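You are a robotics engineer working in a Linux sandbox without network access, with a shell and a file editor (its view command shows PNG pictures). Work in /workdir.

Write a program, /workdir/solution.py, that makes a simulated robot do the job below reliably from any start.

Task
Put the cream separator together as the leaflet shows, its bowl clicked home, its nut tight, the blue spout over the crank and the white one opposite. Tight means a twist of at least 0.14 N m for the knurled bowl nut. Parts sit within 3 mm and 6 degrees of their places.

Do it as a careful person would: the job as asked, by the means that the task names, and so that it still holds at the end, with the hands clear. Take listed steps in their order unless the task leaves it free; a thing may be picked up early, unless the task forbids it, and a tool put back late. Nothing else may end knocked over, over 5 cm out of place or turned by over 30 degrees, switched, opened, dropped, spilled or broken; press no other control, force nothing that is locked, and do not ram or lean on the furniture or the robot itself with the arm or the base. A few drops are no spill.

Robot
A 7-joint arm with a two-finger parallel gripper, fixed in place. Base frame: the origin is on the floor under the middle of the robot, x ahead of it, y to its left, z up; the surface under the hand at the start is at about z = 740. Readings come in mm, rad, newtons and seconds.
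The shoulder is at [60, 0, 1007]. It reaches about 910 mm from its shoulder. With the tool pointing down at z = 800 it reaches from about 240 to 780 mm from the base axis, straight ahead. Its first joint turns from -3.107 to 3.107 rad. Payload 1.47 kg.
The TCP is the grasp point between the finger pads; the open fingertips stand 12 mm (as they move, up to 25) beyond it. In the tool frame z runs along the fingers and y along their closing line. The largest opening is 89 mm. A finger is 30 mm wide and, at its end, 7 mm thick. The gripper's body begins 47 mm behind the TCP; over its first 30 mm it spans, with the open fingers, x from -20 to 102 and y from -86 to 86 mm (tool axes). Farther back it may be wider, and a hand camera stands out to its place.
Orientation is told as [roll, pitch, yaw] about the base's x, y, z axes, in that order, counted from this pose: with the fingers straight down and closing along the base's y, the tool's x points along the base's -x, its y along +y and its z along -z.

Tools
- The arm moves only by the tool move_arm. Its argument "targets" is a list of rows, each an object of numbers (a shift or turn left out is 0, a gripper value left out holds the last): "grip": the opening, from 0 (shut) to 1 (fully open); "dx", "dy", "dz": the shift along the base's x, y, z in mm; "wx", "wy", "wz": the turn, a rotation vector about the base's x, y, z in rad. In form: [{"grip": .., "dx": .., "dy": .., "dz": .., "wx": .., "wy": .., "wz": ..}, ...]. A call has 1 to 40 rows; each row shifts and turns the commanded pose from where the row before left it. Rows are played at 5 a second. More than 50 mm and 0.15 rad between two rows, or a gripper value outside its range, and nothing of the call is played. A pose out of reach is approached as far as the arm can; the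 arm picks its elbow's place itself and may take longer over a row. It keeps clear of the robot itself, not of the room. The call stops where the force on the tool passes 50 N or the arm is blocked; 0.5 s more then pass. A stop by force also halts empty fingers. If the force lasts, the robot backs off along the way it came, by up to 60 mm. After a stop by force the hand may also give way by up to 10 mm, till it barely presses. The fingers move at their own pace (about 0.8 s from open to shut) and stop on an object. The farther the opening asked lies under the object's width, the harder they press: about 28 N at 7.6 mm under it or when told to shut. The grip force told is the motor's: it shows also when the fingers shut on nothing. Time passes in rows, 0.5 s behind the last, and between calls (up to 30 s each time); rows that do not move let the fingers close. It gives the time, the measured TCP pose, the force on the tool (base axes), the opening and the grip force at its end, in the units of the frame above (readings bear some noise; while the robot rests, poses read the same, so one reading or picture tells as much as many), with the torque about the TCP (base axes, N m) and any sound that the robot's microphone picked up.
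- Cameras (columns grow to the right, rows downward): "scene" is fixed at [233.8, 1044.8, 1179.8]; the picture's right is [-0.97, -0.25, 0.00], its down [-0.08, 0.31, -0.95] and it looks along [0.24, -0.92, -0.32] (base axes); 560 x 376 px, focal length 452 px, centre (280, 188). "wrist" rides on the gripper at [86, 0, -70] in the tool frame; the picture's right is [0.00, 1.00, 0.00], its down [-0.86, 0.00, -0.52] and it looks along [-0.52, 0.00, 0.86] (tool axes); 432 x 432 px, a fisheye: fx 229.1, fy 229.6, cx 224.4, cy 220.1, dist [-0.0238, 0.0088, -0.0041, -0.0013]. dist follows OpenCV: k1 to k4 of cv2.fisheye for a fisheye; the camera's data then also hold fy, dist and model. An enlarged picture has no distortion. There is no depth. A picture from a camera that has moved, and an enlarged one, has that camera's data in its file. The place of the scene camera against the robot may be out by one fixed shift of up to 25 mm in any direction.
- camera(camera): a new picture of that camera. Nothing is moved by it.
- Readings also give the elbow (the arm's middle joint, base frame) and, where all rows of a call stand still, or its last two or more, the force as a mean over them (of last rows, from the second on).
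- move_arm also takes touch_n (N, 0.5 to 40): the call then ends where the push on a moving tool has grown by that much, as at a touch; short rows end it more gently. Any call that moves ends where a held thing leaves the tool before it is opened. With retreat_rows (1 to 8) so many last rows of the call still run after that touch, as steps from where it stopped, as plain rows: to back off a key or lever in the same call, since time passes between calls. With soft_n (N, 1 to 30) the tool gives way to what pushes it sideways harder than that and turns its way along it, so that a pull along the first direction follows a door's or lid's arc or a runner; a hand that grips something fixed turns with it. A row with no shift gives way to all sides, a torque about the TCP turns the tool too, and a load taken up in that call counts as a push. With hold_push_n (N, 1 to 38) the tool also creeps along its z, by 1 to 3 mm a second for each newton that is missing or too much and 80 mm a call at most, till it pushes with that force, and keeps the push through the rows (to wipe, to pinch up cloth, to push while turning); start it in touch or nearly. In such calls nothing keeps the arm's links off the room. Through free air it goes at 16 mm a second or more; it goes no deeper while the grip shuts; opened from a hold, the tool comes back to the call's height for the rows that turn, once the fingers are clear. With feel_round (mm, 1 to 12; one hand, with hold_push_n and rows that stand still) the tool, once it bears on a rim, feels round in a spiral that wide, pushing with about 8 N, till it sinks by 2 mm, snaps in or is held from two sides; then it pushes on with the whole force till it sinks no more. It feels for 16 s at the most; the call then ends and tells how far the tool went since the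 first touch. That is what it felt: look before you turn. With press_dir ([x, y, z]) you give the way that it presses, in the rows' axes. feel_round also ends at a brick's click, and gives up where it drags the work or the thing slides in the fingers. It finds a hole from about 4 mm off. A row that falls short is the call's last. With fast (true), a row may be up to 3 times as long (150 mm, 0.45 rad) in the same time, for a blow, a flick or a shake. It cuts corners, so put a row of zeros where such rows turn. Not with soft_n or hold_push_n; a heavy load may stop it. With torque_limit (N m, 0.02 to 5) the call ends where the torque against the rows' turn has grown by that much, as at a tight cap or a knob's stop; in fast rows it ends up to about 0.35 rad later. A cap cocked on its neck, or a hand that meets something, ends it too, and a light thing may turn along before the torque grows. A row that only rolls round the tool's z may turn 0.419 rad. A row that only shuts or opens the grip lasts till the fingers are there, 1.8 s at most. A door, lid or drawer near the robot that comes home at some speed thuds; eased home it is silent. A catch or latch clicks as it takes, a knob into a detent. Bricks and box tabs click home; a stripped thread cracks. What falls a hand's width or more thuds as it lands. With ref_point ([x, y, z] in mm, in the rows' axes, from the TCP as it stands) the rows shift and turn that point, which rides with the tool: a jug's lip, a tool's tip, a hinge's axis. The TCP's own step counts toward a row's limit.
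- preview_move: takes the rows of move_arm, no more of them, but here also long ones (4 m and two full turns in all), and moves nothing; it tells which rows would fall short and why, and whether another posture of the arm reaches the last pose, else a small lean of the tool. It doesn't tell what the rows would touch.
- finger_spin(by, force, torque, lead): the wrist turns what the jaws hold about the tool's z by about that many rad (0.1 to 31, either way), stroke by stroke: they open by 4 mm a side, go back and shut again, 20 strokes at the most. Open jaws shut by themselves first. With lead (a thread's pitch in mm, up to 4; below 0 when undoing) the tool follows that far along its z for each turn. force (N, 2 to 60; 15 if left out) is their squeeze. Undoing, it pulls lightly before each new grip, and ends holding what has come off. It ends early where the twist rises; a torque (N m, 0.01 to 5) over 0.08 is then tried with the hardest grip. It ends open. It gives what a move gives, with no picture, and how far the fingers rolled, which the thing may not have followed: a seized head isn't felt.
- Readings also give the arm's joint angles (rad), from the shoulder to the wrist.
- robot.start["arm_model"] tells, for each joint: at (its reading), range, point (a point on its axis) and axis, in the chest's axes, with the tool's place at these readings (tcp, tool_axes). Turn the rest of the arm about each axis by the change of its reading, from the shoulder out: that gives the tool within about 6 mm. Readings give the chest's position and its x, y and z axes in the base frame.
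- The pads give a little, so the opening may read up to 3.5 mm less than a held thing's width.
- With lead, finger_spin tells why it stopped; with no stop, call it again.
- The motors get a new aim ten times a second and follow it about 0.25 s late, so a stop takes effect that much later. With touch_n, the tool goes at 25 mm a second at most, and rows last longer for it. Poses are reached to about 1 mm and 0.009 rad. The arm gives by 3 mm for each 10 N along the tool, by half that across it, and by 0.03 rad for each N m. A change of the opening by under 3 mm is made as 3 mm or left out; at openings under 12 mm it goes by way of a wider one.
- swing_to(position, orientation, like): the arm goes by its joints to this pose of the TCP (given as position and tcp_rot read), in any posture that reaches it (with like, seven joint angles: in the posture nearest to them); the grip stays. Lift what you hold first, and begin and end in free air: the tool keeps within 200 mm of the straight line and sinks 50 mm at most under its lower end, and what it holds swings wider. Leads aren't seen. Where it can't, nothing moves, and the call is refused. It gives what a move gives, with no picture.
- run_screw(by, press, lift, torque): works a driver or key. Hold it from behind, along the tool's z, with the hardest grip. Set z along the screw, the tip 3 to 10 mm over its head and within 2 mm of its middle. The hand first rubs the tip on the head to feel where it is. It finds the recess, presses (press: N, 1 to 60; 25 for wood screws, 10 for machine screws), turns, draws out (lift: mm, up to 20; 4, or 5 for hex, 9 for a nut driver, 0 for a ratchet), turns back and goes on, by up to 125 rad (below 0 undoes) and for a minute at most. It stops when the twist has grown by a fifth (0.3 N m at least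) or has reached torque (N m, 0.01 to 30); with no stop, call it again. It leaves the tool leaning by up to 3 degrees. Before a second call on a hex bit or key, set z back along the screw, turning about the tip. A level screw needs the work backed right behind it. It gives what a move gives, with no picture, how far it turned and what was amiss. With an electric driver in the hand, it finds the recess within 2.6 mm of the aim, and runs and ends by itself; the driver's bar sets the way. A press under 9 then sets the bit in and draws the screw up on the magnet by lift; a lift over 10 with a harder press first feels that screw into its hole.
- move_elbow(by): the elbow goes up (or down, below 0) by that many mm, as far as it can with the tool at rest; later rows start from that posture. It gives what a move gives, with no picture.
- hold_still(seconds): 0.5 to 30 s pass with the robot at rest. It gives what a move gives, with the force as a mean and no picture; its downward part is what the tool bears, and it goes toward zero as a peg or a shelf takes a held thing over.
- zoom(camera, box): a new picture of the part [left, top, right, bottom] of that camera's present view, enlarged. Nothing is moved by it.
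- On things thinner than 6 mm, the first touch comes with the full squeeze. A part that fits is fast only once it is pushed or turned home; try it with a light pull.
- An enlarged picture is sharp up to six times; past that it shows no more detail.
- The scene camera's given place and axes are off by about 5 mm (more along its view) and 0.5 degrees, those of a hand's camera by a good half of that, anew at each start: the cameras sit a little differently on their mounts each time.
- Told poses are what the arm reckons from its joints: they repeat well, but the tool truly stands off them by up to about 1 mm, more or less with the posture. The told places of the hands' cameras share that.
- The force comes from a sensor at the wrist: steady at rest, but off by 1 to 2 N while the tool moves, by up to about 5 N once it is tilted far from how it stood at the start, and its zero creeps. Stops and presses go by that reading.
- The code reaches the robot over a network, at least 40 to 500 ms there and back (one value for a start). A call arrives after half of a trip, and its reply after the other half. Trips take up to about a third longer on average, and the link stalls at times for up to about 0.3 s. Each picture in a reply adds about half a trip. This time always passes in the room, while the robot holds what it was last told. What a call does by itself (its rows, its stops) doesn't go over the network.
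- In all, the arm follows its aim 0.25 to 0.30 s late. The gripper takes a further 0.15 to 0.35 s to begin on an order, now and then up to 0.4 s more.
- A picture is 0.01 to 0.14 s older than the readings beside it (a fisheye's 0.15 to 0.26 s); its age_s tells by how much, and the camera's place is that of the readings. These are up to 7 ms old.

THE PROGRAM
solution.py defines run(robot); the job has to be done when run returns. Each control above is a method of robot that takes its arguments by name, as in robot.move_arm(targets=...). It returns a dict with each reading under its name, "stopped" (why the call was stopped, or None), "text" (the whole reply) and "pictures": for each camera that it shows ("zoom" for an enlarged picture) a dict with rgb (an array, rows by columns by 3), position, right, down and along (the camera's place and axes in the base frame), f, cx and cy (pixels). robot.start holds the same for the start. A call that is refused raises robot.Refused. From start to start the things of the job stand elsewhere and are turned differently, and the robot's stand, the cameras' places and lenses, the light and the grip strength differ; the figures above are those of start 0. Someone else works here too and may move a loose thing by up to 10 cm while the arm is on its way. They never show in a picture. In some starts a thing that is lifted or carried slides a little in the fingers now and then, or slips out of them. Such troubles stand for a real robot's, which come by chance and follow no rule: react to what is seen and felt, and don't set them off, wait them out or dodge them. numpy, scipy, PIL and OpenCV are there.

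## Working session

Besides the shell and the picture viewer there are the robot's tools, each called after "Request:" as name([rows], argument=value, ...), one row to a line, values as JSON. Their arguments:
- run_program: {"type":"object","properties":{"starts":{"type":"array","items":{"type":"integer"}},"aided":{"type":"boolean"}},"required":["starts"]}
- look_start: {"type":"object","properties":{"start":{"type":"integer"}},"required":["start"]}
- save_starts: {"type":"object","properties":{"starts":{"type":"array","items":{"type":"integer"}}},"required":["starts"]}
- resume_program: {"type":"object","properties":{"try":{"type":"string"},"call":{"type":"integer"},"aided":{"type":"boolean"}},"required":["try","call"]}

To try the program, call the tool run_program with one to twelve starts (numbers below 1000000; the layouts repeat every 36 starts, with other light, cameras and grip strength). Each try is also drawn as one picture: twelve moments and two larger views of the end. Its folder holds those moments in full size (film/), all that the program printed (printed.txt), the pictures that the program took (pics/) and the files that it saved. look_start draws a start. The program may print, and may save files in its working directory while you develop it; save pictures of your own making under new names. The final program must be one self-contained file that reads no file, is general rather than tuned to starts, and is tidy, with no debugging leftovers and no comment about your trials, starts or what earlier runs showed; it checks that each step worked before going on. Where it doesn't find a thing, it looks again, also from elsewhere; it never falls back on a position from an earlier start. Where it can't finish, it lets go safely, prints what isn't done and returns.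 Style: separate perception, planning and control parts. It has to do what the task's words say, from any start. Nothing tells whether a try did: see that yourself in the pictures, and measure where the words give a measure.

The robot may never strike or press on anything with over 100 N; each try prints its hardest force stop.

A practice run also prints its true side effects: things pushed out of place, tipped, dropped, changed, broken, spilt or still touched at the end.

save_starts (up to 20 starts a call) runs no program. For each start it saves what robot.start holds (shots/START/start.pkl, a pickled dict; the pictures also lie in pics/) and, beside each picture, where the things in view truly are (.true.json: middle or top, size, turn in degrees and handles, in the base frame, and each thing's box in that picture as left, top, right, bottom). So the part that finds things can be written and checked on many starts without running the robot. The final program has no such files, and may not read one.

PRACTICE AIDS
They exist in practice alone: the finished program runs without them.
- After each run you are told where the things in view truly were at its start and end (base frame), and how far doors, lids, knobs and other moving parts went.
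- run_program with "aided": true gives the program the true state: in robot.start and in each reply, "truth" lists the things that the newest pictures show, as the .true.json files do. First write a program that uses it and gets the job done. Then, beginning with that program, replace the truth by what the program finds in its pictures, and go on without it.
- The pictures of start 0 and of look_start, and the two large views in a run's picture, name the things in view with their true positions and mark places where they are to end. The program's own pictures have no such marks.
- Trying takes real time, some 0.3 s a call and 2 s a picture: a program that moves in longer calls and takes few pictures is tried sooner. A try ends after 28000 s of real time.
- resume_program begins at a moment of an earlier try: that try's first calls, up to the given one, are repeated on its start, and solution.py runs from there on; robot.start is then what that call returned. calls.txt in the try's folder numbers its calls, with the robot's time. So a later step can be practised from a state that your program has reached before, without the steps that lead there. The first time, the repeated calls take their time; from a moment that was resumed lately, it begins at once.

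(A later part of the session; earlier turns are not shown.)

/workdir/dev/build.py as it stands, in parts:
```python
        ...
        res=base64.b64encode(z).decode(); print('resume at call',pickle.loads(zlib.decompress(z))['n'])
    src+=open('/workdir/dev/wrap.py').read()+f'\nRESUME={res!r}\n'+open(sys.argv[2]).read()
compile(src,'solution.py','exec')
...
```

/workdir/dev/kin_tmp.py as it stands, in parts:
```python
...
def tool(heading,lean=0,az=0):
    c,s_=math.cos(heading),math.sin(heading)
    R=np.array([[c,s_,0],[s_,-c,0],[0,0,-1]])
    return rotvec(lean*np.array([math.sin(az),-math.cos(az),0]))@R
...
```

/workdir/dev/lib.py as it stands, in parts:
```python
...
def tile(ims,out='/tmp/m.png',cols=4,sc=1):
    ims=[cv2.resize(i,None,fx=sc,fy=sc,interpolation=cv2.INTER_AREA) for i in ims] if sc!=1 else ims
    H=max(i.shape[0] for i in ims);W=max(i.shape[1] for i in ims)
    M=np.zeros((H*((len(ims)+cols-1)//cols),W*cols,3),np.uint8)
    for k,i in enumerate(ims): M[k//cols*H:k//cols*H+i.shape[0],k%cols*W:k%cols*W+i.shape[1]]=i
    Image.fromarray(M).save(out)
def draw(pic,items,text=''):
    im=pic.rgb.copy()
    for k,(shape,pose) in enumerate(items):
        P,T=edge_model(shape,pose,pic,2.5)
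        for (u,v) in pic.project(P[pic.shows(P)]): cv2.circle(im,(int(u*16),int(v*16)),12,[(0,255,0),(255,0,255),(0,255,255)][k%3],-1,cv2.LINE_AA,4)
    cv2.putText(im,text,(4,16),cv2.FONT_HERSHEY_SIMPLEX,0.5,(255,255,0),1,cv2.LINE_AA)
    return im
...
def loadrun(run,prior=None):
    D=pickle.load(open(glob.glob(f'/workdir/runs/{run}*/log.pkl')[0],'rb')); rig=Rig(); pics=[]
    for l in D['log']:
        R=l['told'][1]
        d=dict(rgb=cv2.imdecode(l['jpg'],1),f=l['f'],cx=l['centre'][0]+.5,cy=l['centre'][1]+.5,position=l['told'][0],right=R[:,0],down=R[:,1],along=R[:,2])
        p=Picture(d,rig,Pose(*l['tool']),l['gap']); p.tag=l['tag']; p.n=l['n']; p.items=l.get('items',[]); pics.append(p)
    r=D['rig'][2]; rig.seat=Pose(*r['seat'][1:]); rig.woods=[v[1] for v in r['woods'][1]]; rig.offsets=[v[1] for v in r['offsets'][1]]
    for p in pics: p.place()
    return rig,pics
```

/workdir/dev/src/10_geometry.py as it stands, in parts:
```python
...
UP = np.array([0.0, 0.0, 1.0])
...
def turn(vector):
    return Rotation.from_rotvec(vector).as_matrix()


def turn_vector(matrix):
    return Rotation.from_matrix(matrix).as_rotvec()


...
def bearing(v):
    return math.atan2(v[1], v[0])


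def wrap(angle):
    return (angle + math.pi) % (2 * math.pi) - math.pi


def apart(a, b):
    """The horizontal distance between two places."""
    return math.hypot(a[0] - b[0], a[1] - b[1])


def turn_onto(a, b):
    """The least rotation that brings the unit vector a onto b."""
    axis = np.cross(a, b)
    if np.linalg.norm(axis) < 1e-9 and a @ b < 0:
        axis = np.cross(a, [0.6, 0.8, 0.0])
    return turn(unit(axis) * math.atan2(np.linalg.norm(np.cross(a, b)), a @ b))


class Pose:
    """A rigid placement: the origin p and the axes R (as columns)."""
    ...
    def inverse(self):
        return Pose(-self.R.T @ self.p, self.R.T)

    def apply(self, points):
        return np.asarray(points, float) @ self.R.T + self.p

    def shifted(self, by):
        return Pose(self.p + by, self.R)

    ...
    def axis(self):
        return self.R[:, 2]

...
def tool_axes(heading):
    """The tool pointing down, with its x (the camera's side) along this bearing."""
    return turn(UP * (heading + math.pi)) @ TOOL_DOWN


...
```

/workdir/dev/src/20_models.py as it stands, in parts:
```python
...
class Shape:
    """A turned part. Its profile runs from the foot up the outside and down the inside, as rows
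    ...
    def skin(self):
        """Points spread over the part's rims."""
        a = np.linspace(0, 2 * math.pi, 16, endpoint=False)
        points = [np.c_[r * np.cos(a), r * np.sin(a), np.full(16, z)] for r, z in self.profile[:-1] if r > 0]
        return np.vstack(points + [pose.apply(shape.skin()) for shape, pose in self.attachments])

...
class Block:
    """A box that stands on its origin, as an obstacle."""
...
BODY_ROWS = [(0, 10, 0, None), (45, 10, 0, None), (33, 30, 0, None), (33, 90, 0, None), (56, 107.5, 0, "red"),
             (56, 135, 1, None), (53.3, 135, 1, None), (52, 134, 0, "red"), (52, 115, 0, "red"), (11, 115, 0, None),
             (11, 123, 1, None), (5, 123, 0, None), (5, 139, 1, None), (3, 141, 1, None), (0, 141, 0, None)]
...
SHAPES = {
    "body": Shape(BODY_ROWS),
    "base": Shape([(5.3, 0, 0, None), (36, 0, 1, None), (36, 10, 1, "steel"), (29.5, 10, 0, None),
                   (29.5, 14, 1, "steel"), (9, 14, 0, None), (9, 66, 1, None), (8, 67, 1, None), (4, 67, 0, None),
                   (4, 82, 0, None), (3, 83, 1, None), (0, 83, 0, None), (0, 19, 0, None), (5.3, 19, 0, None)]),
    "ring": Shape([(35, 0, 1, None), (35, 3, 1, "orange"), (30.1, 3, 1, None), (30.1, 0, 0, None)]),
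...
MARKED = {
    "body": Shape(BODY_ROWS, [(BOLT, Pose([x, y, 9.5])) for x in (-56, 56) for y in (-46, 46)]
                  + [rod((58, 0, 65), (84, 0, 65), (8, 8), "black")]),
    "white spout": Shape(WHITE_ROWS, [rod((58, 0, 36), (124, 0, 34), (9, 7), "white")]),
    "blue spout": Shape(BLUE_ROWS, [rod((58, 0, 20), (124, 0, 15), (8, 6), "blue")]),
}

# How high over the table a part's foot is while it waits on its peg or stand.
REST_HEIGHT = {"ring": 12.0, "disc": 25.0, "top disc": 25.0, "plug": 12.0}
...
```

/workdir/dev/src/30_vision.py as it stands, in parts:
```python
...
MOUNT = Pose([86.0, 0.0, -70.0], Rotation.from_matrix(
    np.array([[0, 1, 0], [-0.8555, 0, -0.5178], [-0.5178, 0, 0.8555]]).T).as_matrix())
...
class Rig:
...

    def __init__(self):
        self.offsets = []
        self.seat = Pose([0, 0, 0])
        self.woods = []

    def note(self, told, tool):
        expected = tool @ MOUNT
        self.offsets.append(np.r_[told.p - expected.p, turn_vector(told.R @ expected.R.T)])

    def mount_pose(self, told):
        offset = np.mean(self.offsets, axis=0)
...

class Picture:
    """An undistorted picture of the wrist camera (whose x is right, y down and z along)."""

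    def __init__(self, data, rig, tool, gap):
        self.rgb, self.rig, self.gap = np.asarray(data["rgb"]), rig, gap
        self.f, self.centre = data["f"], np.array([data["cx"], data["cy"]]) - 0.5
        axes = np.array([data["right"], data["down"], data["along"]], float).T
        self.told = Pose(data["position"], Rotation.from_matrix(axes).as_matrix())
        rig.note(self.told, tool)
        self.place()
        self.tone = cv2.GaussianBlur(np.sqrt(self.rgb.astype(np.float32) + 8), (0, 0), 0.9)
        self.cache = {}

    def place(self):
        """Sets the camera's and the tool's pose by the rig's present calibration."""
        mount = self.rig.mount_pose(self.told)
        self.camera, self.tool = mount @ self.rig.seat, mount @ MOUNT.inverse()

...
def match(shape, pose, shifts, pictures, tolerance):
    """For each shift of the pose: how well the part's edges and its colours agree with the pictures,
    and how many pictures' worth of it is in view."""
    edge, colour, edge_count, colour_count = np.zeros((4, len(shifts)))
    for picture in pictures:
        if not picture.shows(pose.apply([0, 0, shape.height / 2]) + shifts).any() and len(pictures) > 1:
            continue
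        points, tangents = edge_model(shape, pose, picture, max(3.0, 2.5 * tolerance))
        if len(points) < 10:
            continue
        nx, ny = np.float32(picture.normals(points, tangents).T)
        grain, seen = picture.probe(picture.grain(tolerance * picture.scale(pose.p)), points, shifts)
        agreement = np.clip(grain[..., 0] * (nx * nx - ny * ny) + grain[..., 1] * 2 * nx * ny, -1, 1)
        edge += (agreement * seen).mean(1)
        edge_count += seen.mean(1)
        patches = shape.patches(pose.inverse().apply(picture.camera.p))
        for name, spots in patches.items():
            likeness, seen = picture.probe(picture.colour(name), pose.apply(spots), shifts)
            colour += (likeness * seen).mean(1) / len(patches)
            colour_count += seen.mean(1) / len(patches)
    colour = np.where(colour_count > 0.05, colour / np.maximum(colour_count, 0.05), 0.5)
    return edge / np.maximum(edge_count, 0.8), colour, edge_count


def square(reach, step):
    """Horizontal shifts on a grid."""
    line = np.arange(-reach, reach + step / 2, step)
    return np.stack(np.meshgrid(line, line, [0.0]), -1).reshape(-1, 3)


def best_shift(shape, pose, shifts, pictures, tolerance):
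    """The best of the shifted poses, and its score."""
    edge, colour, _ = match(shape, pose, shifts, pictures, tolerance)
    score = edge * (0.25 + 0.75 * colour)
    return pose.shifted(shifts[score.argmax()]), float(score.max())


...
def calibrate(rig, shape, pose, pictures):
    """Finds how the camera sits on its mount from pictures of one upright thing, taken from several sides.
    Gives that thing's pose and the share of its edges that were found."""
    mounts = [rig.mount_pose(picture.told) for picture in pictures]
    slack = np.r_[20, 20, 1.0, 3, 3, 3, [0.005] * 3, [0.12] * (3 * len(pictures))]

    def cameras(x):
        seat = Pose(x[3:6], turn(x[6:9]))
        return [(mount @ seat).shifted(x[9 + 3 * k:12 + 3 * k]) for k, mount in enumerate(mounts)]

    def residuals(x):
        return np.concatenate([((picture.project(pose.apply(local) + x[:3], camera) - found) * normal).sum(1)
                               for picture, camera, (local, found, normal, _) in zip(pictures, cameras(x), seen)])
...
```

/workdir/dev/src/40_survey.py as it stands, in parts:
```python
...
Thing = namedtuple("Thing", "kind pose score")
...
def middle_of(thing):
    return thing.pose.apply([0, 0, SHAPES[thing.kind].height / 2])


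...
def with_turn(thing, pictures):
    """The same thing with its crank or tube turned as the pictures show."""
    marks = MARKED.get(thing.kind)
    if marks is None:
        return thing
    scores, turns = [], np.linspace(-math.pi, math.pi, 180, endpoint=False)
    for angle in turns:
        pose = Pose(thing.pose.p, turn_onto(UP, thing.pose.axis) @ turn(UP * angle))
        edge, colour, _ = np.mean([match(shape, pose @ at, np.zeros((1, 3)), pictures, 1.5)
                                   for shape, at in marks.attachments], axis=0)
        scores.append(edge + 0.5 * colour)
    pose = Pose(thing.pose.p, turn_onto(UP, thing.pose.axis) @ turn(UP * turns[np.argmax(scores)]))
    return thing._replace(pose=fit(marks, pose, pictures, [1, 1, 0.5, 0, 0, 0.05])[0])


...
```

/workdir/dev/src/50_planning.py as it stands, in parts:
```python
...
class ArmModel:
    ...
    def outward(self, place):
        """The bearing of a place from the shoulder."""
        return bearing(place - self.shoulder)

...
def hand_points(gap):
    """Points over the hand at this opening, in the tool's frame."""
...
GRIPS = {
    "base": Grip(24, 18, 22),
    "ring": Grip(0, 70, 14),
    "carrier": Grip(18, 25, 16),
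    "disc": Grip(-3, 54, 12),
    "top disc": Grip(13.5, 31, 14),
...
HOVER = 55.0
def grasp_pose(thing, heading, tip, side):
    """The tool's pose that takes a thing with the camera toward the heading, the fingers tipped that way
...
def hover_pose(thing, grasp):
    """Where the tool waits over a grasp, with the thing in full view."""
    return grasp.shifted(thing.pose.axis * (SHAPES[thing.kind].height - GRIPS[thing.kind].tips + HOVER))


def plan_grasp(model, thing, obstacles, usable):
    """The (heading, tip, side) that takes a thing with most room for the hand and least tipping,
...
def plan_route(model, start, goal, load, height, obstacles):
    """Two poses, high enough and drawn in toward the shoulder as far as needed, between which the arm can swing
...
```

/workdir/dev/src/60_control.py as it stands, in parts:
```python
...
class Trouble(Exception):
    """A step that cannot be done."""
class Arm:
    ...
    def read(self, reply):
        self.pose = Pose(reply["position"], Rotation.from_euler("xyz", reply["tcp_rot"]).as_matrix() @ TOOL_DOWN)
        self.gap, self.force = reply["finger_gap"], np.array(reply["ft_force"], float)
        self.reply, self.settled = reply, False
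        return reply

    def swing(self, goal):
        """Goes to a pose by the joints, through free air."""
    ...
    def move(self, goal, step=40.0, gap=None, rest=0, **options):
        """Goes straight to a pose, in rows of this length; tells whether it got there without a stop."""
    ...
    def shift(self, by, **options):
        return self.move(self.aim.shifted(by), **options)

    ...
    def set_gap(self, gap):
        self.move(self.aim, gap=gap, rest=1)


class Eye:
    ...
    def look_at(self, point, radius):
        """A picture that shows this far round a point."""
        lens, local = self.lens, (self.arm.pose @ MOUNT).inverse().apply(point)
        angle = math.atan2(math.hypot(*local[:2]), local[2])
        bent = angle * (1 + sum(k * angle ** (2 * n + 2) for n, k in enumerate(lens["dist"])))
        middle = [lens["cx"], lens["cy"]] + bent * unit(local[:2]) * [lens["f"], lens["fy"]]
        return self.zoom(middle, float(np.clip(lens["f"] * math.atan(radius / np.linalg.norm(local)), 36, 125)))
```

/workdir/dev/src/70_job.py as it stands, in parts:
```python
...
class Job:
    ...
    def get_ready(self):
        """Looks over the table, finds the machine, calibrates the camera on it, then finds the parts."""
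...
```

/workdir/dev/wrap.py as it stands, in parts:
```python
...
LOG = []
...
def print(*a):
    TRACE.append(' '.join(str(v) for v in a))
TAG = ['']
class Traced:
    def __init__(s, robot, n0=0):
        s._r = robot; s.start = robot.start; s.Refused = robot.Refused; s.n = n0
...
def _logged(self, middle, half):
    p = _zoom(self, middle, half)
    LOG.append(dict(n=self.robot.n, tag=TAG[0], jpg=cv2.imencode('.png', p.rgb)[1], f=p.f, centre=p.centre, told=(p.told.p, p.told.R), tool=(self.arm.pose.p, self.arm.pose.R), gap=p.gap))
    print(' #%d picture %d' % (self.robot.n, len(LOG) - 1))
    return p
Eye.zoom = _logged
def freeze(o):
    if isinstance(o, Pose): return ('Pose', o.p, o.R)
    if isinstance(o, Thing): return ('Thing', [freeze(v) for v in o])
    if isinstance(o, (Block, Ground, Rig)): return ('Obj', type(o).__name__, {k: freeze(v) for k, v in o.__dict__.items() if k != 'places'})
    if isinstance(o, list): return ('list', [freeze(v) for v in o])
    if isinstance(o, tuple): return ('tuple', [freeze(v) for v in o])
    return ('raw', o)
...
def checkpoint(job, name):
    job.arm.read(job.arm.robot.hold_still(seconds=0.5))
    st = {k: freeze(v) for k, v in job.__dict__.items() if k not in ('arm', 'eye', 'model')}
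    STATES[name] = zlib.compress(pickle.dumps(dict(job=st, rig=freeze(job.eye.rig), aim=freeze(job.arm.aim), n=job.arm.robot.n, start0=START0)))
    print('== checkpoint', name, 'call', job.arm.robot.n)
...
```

View /tmp/m.png

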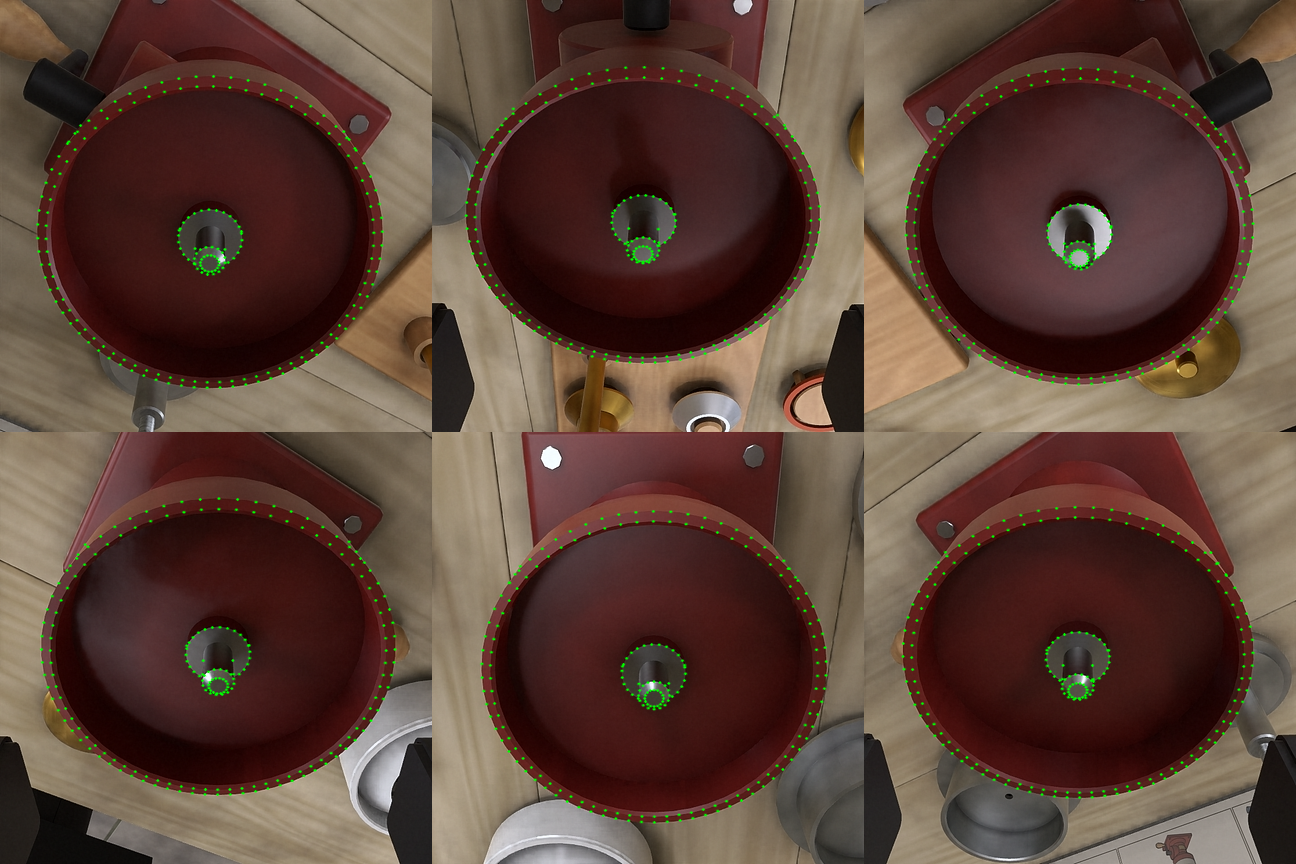

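```bash
cd /workdir; cat > /tmp/t.py <<'E'
exec(open('dev/lib.py').read())
rig,pics=loadrun('010'); rig.seat=Pose([0,0,0])
print(np.array(rig.offsets)*[1,1,1,1000,1000,1000])
for p in pics: p.place()
close=pics[11:17]; sh=SHAPES['body']; ims=[]
_s=solve_edges
def solve_edges(res,w,x,slack,scale):
    y=_s(res,w,x,slack,scale)
    if len(x)>6: print(scale,y[:6],y[6:9]*1000,np.abs(y[9:]).max(),np.median(np.abs(res(x))),np.median(np.abs(res(y))))
    return y
for z in (740,739):
  for p in pics: rig.seat=Pose([0,0,0]); p.place()
  print(calibrate(rig,sh,Pose([528.5,1,z]),close)[1])
E
python3 /tmp/t.py
```

```text
[[-0.12 -2.17 -0.11  2.47  1.65 -2.47]
 [-1.38 -1.75  0.07  1.03 -0.51 -0.1 ]
 [-0.89 -1.43 -0.01  0.7  -0.1  -0.89]
 [-0.6  -2.15  0.31  1.95 -0.64 -1.34]
 [-0.12 -0.79  0.11 -3.44  1.42 -1.37]
 [-0.53 -1.96  0.64 -0.03 -0.97 -1.26]
 [-0.85 -3.12 -0.09  0.92  0.38 -1.3 ]
 [-1.07 -3.34  0.54  3.13  0.2  -3.68]
 [-0.45 -2.97  0.66  4.62 -1.58 -4.7 ]
 [-0.33 -1.87  0.22  2.51  1.4  -1.93]
 [ 0.52 -2.49  0.46  2.9  -1.62 -1.94]
 [-0.87 -2.17  0.19  1.32  1.27  0.1 ]
 [-0.86 -2.25 -0.07  1.62 -1.19 -3.91]
 [-0.46 -2.09 -0.5   1.29  0.74 -4.46]
 [-0.59 -2.35  0.4   1.48 -0.55 -3.8 ]
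 [-1.18 -1.64 -0.23  2.53  1.55 -2.47]
 [-0.89 -1.43  0.53  1.79  1.08 -3.94]]
6.0 [ 1.55 -0.21  0.05  0.46 -1.65 -0.44] [ 1.19 -1.35 -0.97] 0.021534120662077934 3.7548796181103445 0.26000747509579447
2.0 [ 1.56 -0.21  0.04  0.68 -1.68 -0.44] [ 1.14 -2.47 -1.72] 0.07007726400277597 0.26000747509579447 0.1878204459554475
1.0 [ 1.56 -0.2   0.05  0.74 -1.76 -0.43] [ 0.74 -2.78 -1.94] 0.11051779937389558 0.1878204459554475 0.16553981683234054
0.75 [ 1.56 -0.2   0.05  0.79 -1.78 -0.43] [ 0.61 -3.04 -2.1 ] 0.12337191167678017 0.15747690200805625 0.1552340654450675
0.75 [ 1.56 -0.2   0.05  0.79 -1.78 -0.43] [ 0.6  -3.06 -2.11] 0.12416903317645998 0.15530420839789244 0.15573567841069988
0.9322555867100177
6.0 [ 1.56 -0.21  0.15  0.47 -2.11  0.32] [ 1.3  -1.34 -0.97] 0.021512914424890756 4.723621271810343 0.258573249997259
2.0 [ 1.56 -0.21  0.14  0.68 -2.14  0.33] [ 1.2  -2.46 -1.71] 0.06934877120964186 0.258573249997259 0.18912542996642334
1.0 [ 1.56 -0.2   0.15  0.74 -2.22  0.34] [ 0.77 -2.78 -1.93] 0.11050323777410012 0.18912542996642334 0.16534891163145182
0.75 [ 1.56 -0.2   0.16  0.79 -2.24  0.34] [ 0.64 -3.04 -2.1 ] 0.12349624662401483 0.15733902156336016 0.15510261365068181
0.75 [ 1.56 -0.2   0.16  0.79 -2.24  0.34] [ 0.63 -3.06 -2.11] 0.12430657695680435 0.15513645112512017 0.15525988319634842
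0.9322781528543842
```

```bash
cd /workdir; python3 - <<'E'
s=open('dev/src/30_vision.py').read()
old=s[s.index('    def __init__(self):\n        self.offsets'):s.index('class Picture:')]
new='''    def __init__(self):
        self.offset = np.zeros(6)
        self.seat = Pose([0, 0, 0])
        self.woods = []

    def mount_pose(self, told):
        return Pose(told.p - self.offset[:3], turn(-self.offset[3:]) @ told.R)


'''
s=s.replace(old,new)
s=s.replace("        rig.note(self.told, tool)\n","""        expected = tool @ MOUNT
        self.offset = np.r_[self.told.p - expected.p, turn_vector(self.told.R @ expected.R.T)]
""")
s=s.replace("    mounts = [rig.mount_pose(picture.told) for picture in pictures]\n","""    rig.offset = np.mean([picture.offset for picture in pictures], axis=0)
    mounts = [rig.mount_pose(picture.told) for picture in pictures]
""")
s=s.replace("slack = np.r_[20, 20, 1.0, 3, 3, 3,","slack = np.r_[20, 20, 0, 3, 3, 3,")
s=s.replace("    for picture in pictures:\n        alone, _ = best_shift","    for picture in pictures:\n        picture.place()\n        alone, _ = best_shift")
open('dev/src/30_vision.py','w').write(s)
s=open('dev/src/40_survey.py').read()
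s=s.replace("[1, 1, 0.5, 0, 0, 0.05]","[0.3, 0.3, 0, 0, 0, 0.05]")
open('dev/src/40_survey.py','w').write(s)
s=open('dev/lib.py').read()
s=s.replace("rig.offsets=[v[1] for v in r['offsets'][1]]","rig.offset=r['offset'][1]")
open('dev/lib.py','w').write(s)
s=open('dev/src/70_job.py').read()
s+='''
    def obstacles(self, but=None):
        things = [thing for thing in self.loose + self.mounted if thing is not but]
        return ([(OUTLINES.get(thing.kind, SHAPES[thing.kind]), thing.pose) for thing in things]
                + [(OUTLINES["body"], self.machine), self.rack, (self.ground, Pose([0, 0, 0]))])

    def top_of(self, things):
        return max([self.machine.p[2] + SHAPES["body"].height]
                   + [thing.pose.p[2] + SHAPES[thing.kind].height for thing in things])

    def travel(self, goal, held=None, gap=None):
        """Goes up, swings over and comes down to a pose, with what is held."""
        arm, load = self.arm, hand_points(max(self.arm.gap, gap or 0))
        if held:
            load = np.vstack([load, held.pose.apply(MARKED.get(held.kind, SHAPES[held.kind]).skin())])
        route = plan_route(self.model, arm.aim, goal, load, self.top_of(self.mounted) + 40, self.obstacles())
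        if route is None:
            raise Trouble("there is no way to a place")
        arm.move(route[0], gap=gap)
        arm.swing(route[1])
        if np.linalg.norm(goal.p - route[1].p) > 0.5:
            arm.move(goal)
'''
open('dev/src/70_job.py','w').write(s)
s=open('dev/src/20_models.py').read()
s=s.replace('''# How high over the table''','''# The same things with all that the hand has to keep clear of.
OUTLINES = dict(MARKED, body=Shape(BODY_ROWS, [(Block(140, 116, 11), Pose([0, 0, 0])),
                                               (Block(56, 60, 100), Pose([32, 0, 0])),
                                               (Block(30, 20, 76), Pose([72, 0, 0])),
                                               (Block(50, 28, 32), Pose([108, 0, 0]))]))

# How high over the table''')
open('dev/src/20_models.py','w').write(s)
s=open('dev/wrap.py').read()
s=s.replace("def freeze(o):",'''_fit = fit
def fit(shape, pose, pictures, slack, reach=1.5):
    r = _fit(shape, pose, pictures, slack, reach)
    name = [('M' if d is MARKED else 'S', k) for d in (SHAPES, MARKED) for k, v in d.items() if v is shape]
    for p in pictures:
        if len(pictures) < 4 and name and hasattr(p, 'entry'): p.entry['items'] = [(name[0], r[0].p, r[0].R, r[1], pose.p, pose.R)]
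    return r
def freeze(o):''').replace("    print(' #%d picture","    p.entry = LOG[-1]\n    print(' #%d picture")
open('dev/wrap.py','w').write(s)
E
cat > dev/show.py <<'E'
"""show.py run first last [cols] [scale]: pictures of a run with their last fit drawn"""
exec(open('/workdir/dev/lib.py').read())
import sys
rig,pics=loadrun(sys.argv[1])
idx=[int(v) for v in sys.argv[2].split(',')] if ',' in sys.argv[2] else range(*[int(v) for v in sys.argv[2].split(':')])
ims=[]
for i in idx:
    if i>=len(pics): break
    p=pics[i]; it=[((MARKED if n[0]=='M' else SHAPES)[n[1]],Pose(a,b)) for n,a,b,*_ in p.items]
    ims.append(draw(p,it,'%d %s '%(i,p.tag)+' '.join('%s %.2f'%(t[0][1],t[3]) for t in p.items)))
tile(ims,'/tmp/m.png',int(sys.argv[3]) if len(sys.argv)>3 else 4,float(sys.argv[4]) if len(sys.argv)>4 else 1)
E
cat > dev/exp1.py <<'E'
def desc(p): return '%s tilt %.1f (%.3f %.3f) yaw %.1f'%(p.p,math.degrees(p.tilt),p.axis[0],p.axis[1],math.degrees(bearing(p.R[:,0])))
def xpick(job,kind,squeeze=0):
    arm,eye=job.arm,job.eye; TAG[0]=kind; grip=GRIPS[kind]; sh=MARKED.get(kind,SHAPES[kind])
    thing=min([t for t in job.loose if t.kind==kind],key=lambda t:apart(t.pose.p,job.machine.p))
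    choice,room=plan_grasp(job.model,thing,job.obstacles(thing),lambda p:True)
    print('--',kind,'choice',np.array(choice),'room %.1f'%room)
    job.loose.remove(thing)
    job.travel(hover_pose(thing,grasp_pose(thing,*choice)),gap=grip.width+grip.spare)
    pic=eye.look_at(middle_of(thing),max(SHAPES[kind].radius,SHAPES[kind].height/2)+20)
    pose,sc=best_shift(sh,thing.pose,square(8,1.0),[pic],0.7)
    pose,share=fit(sh,pose,[pic],[2,2,2,0,0,0.05*(kind in MARKED)])
    print('seen',desc(pose),'was',thing.pose.p,'%.2f %.2f'%(sc,share))
    pose,share=fit(sh,Pose([*pose.p[:2],thing.pose.p[2]],pose.R),[pic],[2,2,0,0,0,0.05*(kind in MARKED)])
    thing=thing._replace(pose=pose); g=grasp_pose(thing,*choice)
    arm.move(hover_pose(thing,g).shifted(-UP*(HOVER-12)))
    arm.move(g,step=5,touch_n=4)
    arm.set_gap(squeeze)
    held=Thing(kind,arm.pose.inverse()@thing.pose,1)
    arm.shift(UP*20,step=7); arm.shift(UP*50)
    return held
def xinhand(job,held):
    arm,eye=job.arm,job.eye; sh=MARKED.get(held.kind,SHAPES[held.kind]); s0=SHAPES[held.kind]
    pic=eye.look_at((arm.pose@held.pose).apply([0,0,s0.height/2]),max(s0.radius,s0.height/2)+14+20*(held.kind in MARKED))
    exp=pic.tool@held.pose
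    pose,share=fit(sh,exp,[pic],[2,2,2,0.05,0.05,0.05*(held.kind in MARKED)],2.5)
    new=pic.tool.inverse()@pose
    print('in hand',held.pose.p,'->',new.p,'turn',turn_vector(new.R@held.pose.R.T)*57.3,'share %.2f'%share,'world',desc(pose),'tool-told',pic.tool.p-arm.pose.p)
    return held._replace(pose=new),pose
def xover(job,held,yaw=None,above=15):
    arm=job.arm; z=job.top_of(job.mounted)+above
    def goal(held):
        if yaw is None:
            R=tool_axes(job.model.outward(job.machine.p))@held.pose.R; R=turn_onto(R[:,2],UP)@R
        else: R=job.machine.R@turn(UP*yaw)
        return Pose([*job.machine.p[:2],z],R)@held.pose.inverse()
    job.travel(goal(held),held)
    for k in range(3):
        held,pose=xinhand(job,held)
        err=job.machine.p-pose.p; err[2]=0
        print('err',err)
        if np.linalg.norm(err)<0.3 and pose.tilt<0.01: break
        want=Pose([*job.machine.p[:2],pose.p[2]],turn_onto(pose.axis,UP)@pose.R if yaw is None else job.machine.R@turn(UP*yaw))
        if k<2: arm.move(want@pose.inverse()@arm.aim)
    return held
def foot(job,held): return (job.arm.pose@held.pose).p[2]-740
def xleave(job,held,rise=70):
    arm,eye=job.arm,job.eye; kind=held.kind; grip=GRIPS[kind]; pose=arm.pose@held.pose; s0=SHAPES[kind]; sh=MARKED.get(kind,s0)
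    arm.set_gap(grip.width+grip.spare*0.7); arm.shift(UP*(s0.height-grip.tips+rise))
    pic=eye.look_at(pose.apply([0,0,s0.height/2]),max(s0.radius,s0.height/2,30)+20+20*(kind in MARKED))
    pose=Pose([*job.machine.p[:2],pose.p[2]],turn_onto(pose.axis,UP)@pose.R)
    pose,sc=best_shift(sh,pose,np.arange(-12,6,0.5)[:,None]*UP,[pic],0.5)
    pose,share=fit(sh,pose,[pic],[1,1,2,0.03,0.03,0.05*(kind in MARKED)],0.8)
    print('! seated',kind,desc(Pose(pose.p-job.machine.p,job.machine.R.T@pose.R)),'%.2f %.2f'%(sc,share))
    job.mounted.append(Thing(kind,pose,share))
E
cat dev/exp1.py > /tmp/e.py; cat >> /tmp/e.py <<'E'
def experiment(job):
    job.get_ready()
    for t in job.loose: print(t.kind,desc(t.pose),'%.2f'%t.score)
    checkpoint(job,'ready')
    held=xpick(job,'base'); held=xover(job,held); arm=job.arm
    checkpoint(job,'over')
    for f in (4,10,18,26,34):
        arm.move(Pose([*arm.aim.p[:2],arm.aim.p[2]-(foot(job,held)-112)],arm.aim.R),step=3,touch_n=4 if f==4 else 8)
        print('foot %.1f'%foot(job,held))
        if 'click' in arm.reply['text']: break
    arm.read(arm.robot.hold_still(seconds=0.5))
    arm.shift(UP*8,step=2,touch_n=25 if f>18 else 15);print('foot %.1f'%foot(job,held))
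    xleave(job,held)
    checkpoint(job,'base')
E
python3 dev/build.py dev /tmp/e.py
```

```text
(no output)
```

Request:
run_program(starts=[0])

```text
start 0: the program ran to its end; ended at 123 s after 64 calls; force stops 0; side effects: none; picture: runs/011_start0/film.png
truly, at the start (base frame, mm): bowl ring middle [382.0, 241.0, 753.0], turned -85.0 degrees; disc carrier middle [695.0, 445.0, 762.0], turned 166.0 degrees; separator disc middle [489.0, 449.0, 771.0], turned -92.0 degrees; separator disc middle [487.0, 379.0, 771.0], turned -92.0 degrees; separator disc middle [484.0, 309.0, 771.0], turned -92.0 degrees; separator disc middle [481.0, 239.0, 771.0], turned -92.0 degrees; separator disc middle [573.0, 446.0, 771.0], turned -92.0 degrees; separator disc middle [570.0, 376.0, 771.0], turned -92.0 degrees; separator disc middle [568.0, 306.0, 771.0], turned -92.0 degrees; top disc middle [565.0, 236.0, 777.0], turned -92.0 degrees; bowl hood middle [363.0, 513.0, 768.0], turned -34.0 degrees; skim milk spout middle [480.0, -233.0, 764.0], turned 102.0 degrees; cream spout middle [425.0, -469.0, 756.0], turned 175.0 degrees; float chamber middle [663.0, -139.0, 763.0], turned -8.0 degrees; milk float middle [378.0, 12.0, 750.0], turned 79.0 degrees; milk tank middle [714.0, -445.0, 784.0], turned 153.0 degrees
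truly, at the end (base frame, mm): bowl ring middle [382.0, 241.0, 753.0], turned -85.0 degrees; disc carrier middle [695.0, 445.0, 762.0], turned 166.0 degrees; separator disc middle [489.0, 449.0, 771.0], turned -92.0 degrees; separator disc middle [487.0, 379.0, 771.0], turned -92.0 degrees; separator disc middle [484.0, 309.0, 771.0], turned -92.0 degrees; separator disc middle [481.0, 239.0, 771.0], turned -92.0 degrees; separator disc middle [573.0, 446.0, 771.0], turned -92.0 degrees; separator disc middle [570.0, 376.0, 771.0], turned -92.0 degrees; separator disc middle [568.0, 306.0, 771.0], turned -92.0 degrees; top disc middle [565.0, 236.0, 777.0], turned -92.0 degrees; bowl hood middle [363.0, 513.0, 768.0], turned -34.0 degrees; skim milk spout middle [480.0, -233.0, 764.0], turned 102.0 degrees; cream spout middle [425.0, -469.0, 756.0], turned 175.0 degrees; float chamber middle [663.0, -139.0, 763.0], turned -8.0 degrees; milk float middle [378.0, 12.0, 750.0], turned 79.0 degrees; milk tank middle [714.0, -445.0, 784.0], turned 153.0 degrees
! seated base [ -0.11  -0.8  126.23] tilt 0.7 (-0.013 0.000) yaw 21.9 0.02 0.17
```

```bash
cd /workdir; sed -n '/^calibrated/,$p' runs/011_start0/trace.txt | cut -c1-330; python3 dev/show.py 011 17:25
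```

```text
calibrated 0.5558765938317886 [530.36   0.67 730.  ] [ 0.64 -8.01 -3.85] [-0. -0. -0.]
ring [385. 244. 752.] tilt 0.0 (0.000 0.000) yaw 0.0 0.54
blue spout [ 462.81 -475.11  740.  ] tilt 0.0 (0.000 0.000) yaw 175.7 0.53
white spout [ 477.6  -200.89  740.  ] tilt 0.0 (0.000 0.000) yaw -78.8 0.52
tank [ 720. -447.  740.] tilt 0.0 (0.000 0.000) yaw 0.0 0.47
nut [797. 301. 740.] tilt 0.0 (0.000 0.000) yaw 0.0 0.45
top disc [569. 239. 765.] tilt 0.0 (0.000 0.000) yaw 0.0 0.44
float [382.  12. 740.] tilt 0.0 (0.000 0.000) yaw 0.0 0.42
chamber [ 669. -140.  740.] tilt 0.0 (0.000 0.000) yaw 0.0 0.41
disc [577. 450. 765.] tilt 0.0 (0.000 0.000) yaw 0.0 0.41
disc [490. 383. 765.] tilt 0.0 (0.000 0.000) yaw 0.0 0.39
disc [492. 453. 765.] tilt 0.0 (0.000 0.000) yaw 0.0 0.38
disc [487. 313. 765.] tilt 0.0 (0.000 0.000) yaw 0.0 0.37
base [667.  41. 740.] tilt 0.0 (0.000 0.000) yaw 0.0 0.37
hood [365. 517. 740.] tilt 0.0 (0.000 0.000) yaw 0.0 0.36
disc [574. 380. 765.] tilt 0.0 (0.000 0.000) yaw 0.0 0.36
disc [572. 309. 765.] tilt 0.0 (0.000 0.000) yaw 0.0 0.35
disc [485. 243. 765.] tilt 0.0 (0.000 0.000) yaw 0.0 0.34
carrier [699. 448. 740.] tilt 0.0 (0.000 0.000) yaw 0.0 0.28
plug [567. 168. 752.] tilt 0.0 (0.000 0.000) yaw 0.0 0.24
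 #35 hold_ {'seconds': 0.5} t74 [528.1, 0.3, 929.7] F [-0.2, 0.1, 0.1] T [-0.03, -0.03, 0.0] gap 88.8 0.1 mean force: [-0.14, 0.15, 0.05]
== checkpoint ready call 35
-- base choice [1.07 0.   0.  ] room 28.4
 #36 move_ {'d': [0.0, 0.0, 0.0], 'g': 40.0} t77 [528.0, 0.3, 929.7] F [-0.1, 0.1, 0.0] T [-0.03, -0.02, 0.0] gap 40.0 0.1 mean force: [-0.14, 0.15, 0.02]
 #37 swing {} t80 [667.5, 41.1, 922.8] F [0.0, 0.1, -0.2] T [-0.03, -0.02, 0.0] gap 40.0 0.1 
 #38 move_ {'d': [0.0, 0.0, -20.1]} t81 [666.7, 40.9, 902.7] F [0.1, 0.0, -0.4] T [-0.01, 0.0, -0.01] gap 40.0 0.0 
 #39 picture 17
seen [666.52  45.82 740.31] tilt 0.0 (0.000 0.000) yaw 0.0 was [667.  41. 740.] 0.52 0.82
 #40 move_ {'d': [-0.5, 4.7, -43.0]} t83 [666.6, 45.9, 860.4] F [0.1, -0.1, 0.4] T [0.01, 0.01, -0.01] gap 40.0 0.1 
 #41 move_ {'touch_n': 4, 'd': [0.0, 0.0, -71.0]} t87 [665.9, 46.1, 789.6] F [0.0, 0.0, -0.1] T [0.0, 0.0, 0.0] gap 40.0 0.0 
 #42 move_ {'d': [0.0, 0.0, 0.0], 'g': 0.0} t89 [665.8, 46.1, 789.8] F [-0.1, -0.1, 0.1] T [0.01, -0.02, 0.0] gap 0.0 22.6 mean force: [0.04, -0.05, -0.02]
 #43 move_ {'d': [0.0, 0.0, 20.0]} t91 [666.5, 46.0, 809.8] F [-0.1, 0.0, 0.1] T [-0.01, -0.02, 0.0] gap 0.0 23.0 
 #44 move_ {'d': [0.0, 0.0, 50.0]} t92 [666.3, 46.3, 859.5] F [0.0, 0.1, 0.0] T [-0.02, -0.02, 0.0] gap 0.0 22.3 
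 #45 move_ {'d': [0.0, 0.0, 101.9]} t94 [666.4, 46.1, 961.8] F [0.1, 0.3, -0.4] T [-0.07, 0.0, -0.01] gap 0.0 22.8 
 #46 swing {} t96 [530.2, 1.5, 961.0] F [0.0, 0.0, -0.1] T [-0.01, -0.01, 0.0] gap 0.0 22.8 
 #47 move_ {'d': [0.0, 0.0, -25.0]} t97 [529.7, 1.3, 935.2] F [0.1, 0.2, -0.4] T [-0.05, 0.01, 0.0] gap 0.0 22.3 
 #48 picture 18
in hand [-0.01  0.65 49.8 ] -> [ 1.35  0.47 49.53] turn [-0.58  3.62  0.01] share 0.32 world [531.54   0.84 885.86] tilt 3.7 (-0.063 0.012) yaw -61.3 tool-told [0.51 0.2  0.18]
err [-1.18 -0.16  0.  ]
 #49 move_ {'d': [2.0, -0.8, -0.0]} t100 [531.8, 0.6, 936.3] F [-0.1, -0.2, -0.3] T [0.02, -0.02, -0.01] gap 0.0 22.0 
 #50 picture 19
in hand [ 1.35  0.47 49.53] -> [ 1.27  1.22 49.77] turn [ 0.7   1.49 -0.05] share 0.28 world [530.47  -0.15 886.4 ] tilt 1.9 (-0.030 -0.012) yaw -61.3 tool-told [ 0.34  0.06 -0.13]
err [-0.11  0.83  0.  ]
 #51 move_ {'d': [1.4, 1.4, -0.1]} t102 [533.0, 2.5, 935.6] F [0.1, -0.1, 0.1] T [0.0, 0.01, 0.0] gap 0.0 22.4 
 #52 picture 20
in hand [ 1.27  1.22 49.77] -> [ 0.89  1.43 50.22] turn [ 0.61  2.15 -0.06] share 0.29 world [529.96   0.42 885.42] tilt 2.1 (-0.033 -0.014) yaw -61.2 tool-told [ 0.76 -0.62 -0.1 ]
err [0.4  0.25 0.  ]
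 #53 hold_ {'seconds': 0.5} t104 [533.0, 2.4, 935.6] F [0.3, 0.0, -0.1] T [-0.01, 0.03, 0.0] gap 0.0 22.5 mean force: [0.19, -0.06, -0.08]
== checkpoint over call 53
 #54 move_ {'touch_n': 4, 'd': [0.0, 0.0, -33.5]} t107 [534.2, 2.5, 905.4] F [0.1, 0.1, 0.5] T [-0.02, 0.03, 0.0] gap 0.0 22.2 stopped in row 12: TOUCH
foot 115.3
 #55 move_ {'touch_n': 8, 'd': [0.0, 0.0, -3.3]} t109 [533.9, 2.4, 905.4] F [0.1, 0.5, 4.6] T [-0.03, 0.02, 0.01] gap 0.0 22.6 
foot 115.3
 #56 move_ {'touch_n': 8, 'd': [0.0, 0.0, -3.3]} t110 [534.0, 2.4, 905.4] F [-0.1, 0.1, 0.8] T [-0.01, 0.02, 0.0] gap 0.0 22.3 stopped in row 2: TOUCH
foot 115.3
 #57 move_ {'touch_n': 8, 'd': [0.0, 0.0, -3.3]} t112 [534.1, 2.4, 905.4] F [-2.1, 0.0, 5.4] T [-0.02, 0.08, 0.0] gap 0.0 22.0 
foot 115.3
 #58 move_ {'touch_n': 8, 'd': [0.0, 0.0, -3.3]} t113 [534.1, 2.4, 905.3] F [-3.6, 0.4, 12.0] T [-0.02, 0.13, -0.01] gap 0.0 22.4 
foot 115.2
 #59 hold_ {'seconds': 0.5} t114 [534.1, 2.4, 905.3] F [-3.6, 0.4, 12.1] T [-0.02, 0.13, 0.0] gap 0.0 21.9 mean force: [-3.59, 0.42, 12.02]
 #60 move_ {'touch_n': 25, 'd': [0.0, 0.0, 8.0]} t116 [533.8, 2.2, 906.5] F [0.0, 0.1, -0.3] T [-0.01, 0.01, 0.0] gap 0.0 22.5 
foot 116.4
 #61 move_ {'d': [0.0, 0.0, 0.0], 'g': 33.4} t118 [533.9, 2.3, 906.4] F [0.1, 0.0, -0.3] T [-0.01, 0.02, 0.0] gap 32.9 0.1 mean force: [0.05, 0.01, -0.26]
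 #62 move_ {'d': [0.0, 0.0, 129.0]} t120 [533.1, 1.9, 1035.0] F [-0.5, 0.2, -0.3] T [-0.03, -0.05, 0.0] gap 32.9 0.2 
 #63 picture 21
! seated base [ -0.11  -0.8  126.23] tilt 0.7 (-0.013 0.000) yaw 21.9 0.02 0.17
 #64 hold_ {'seconds': 0.5} t122 [533.9, 2.0, 1035.2] F [-0.2, 0.0, -0.2] T [-0.01, -0.03, 0.01] gap 32.9 0.0 mean force: [-0.08, 0.01, -0.19]
== checkpoint base call 64
```

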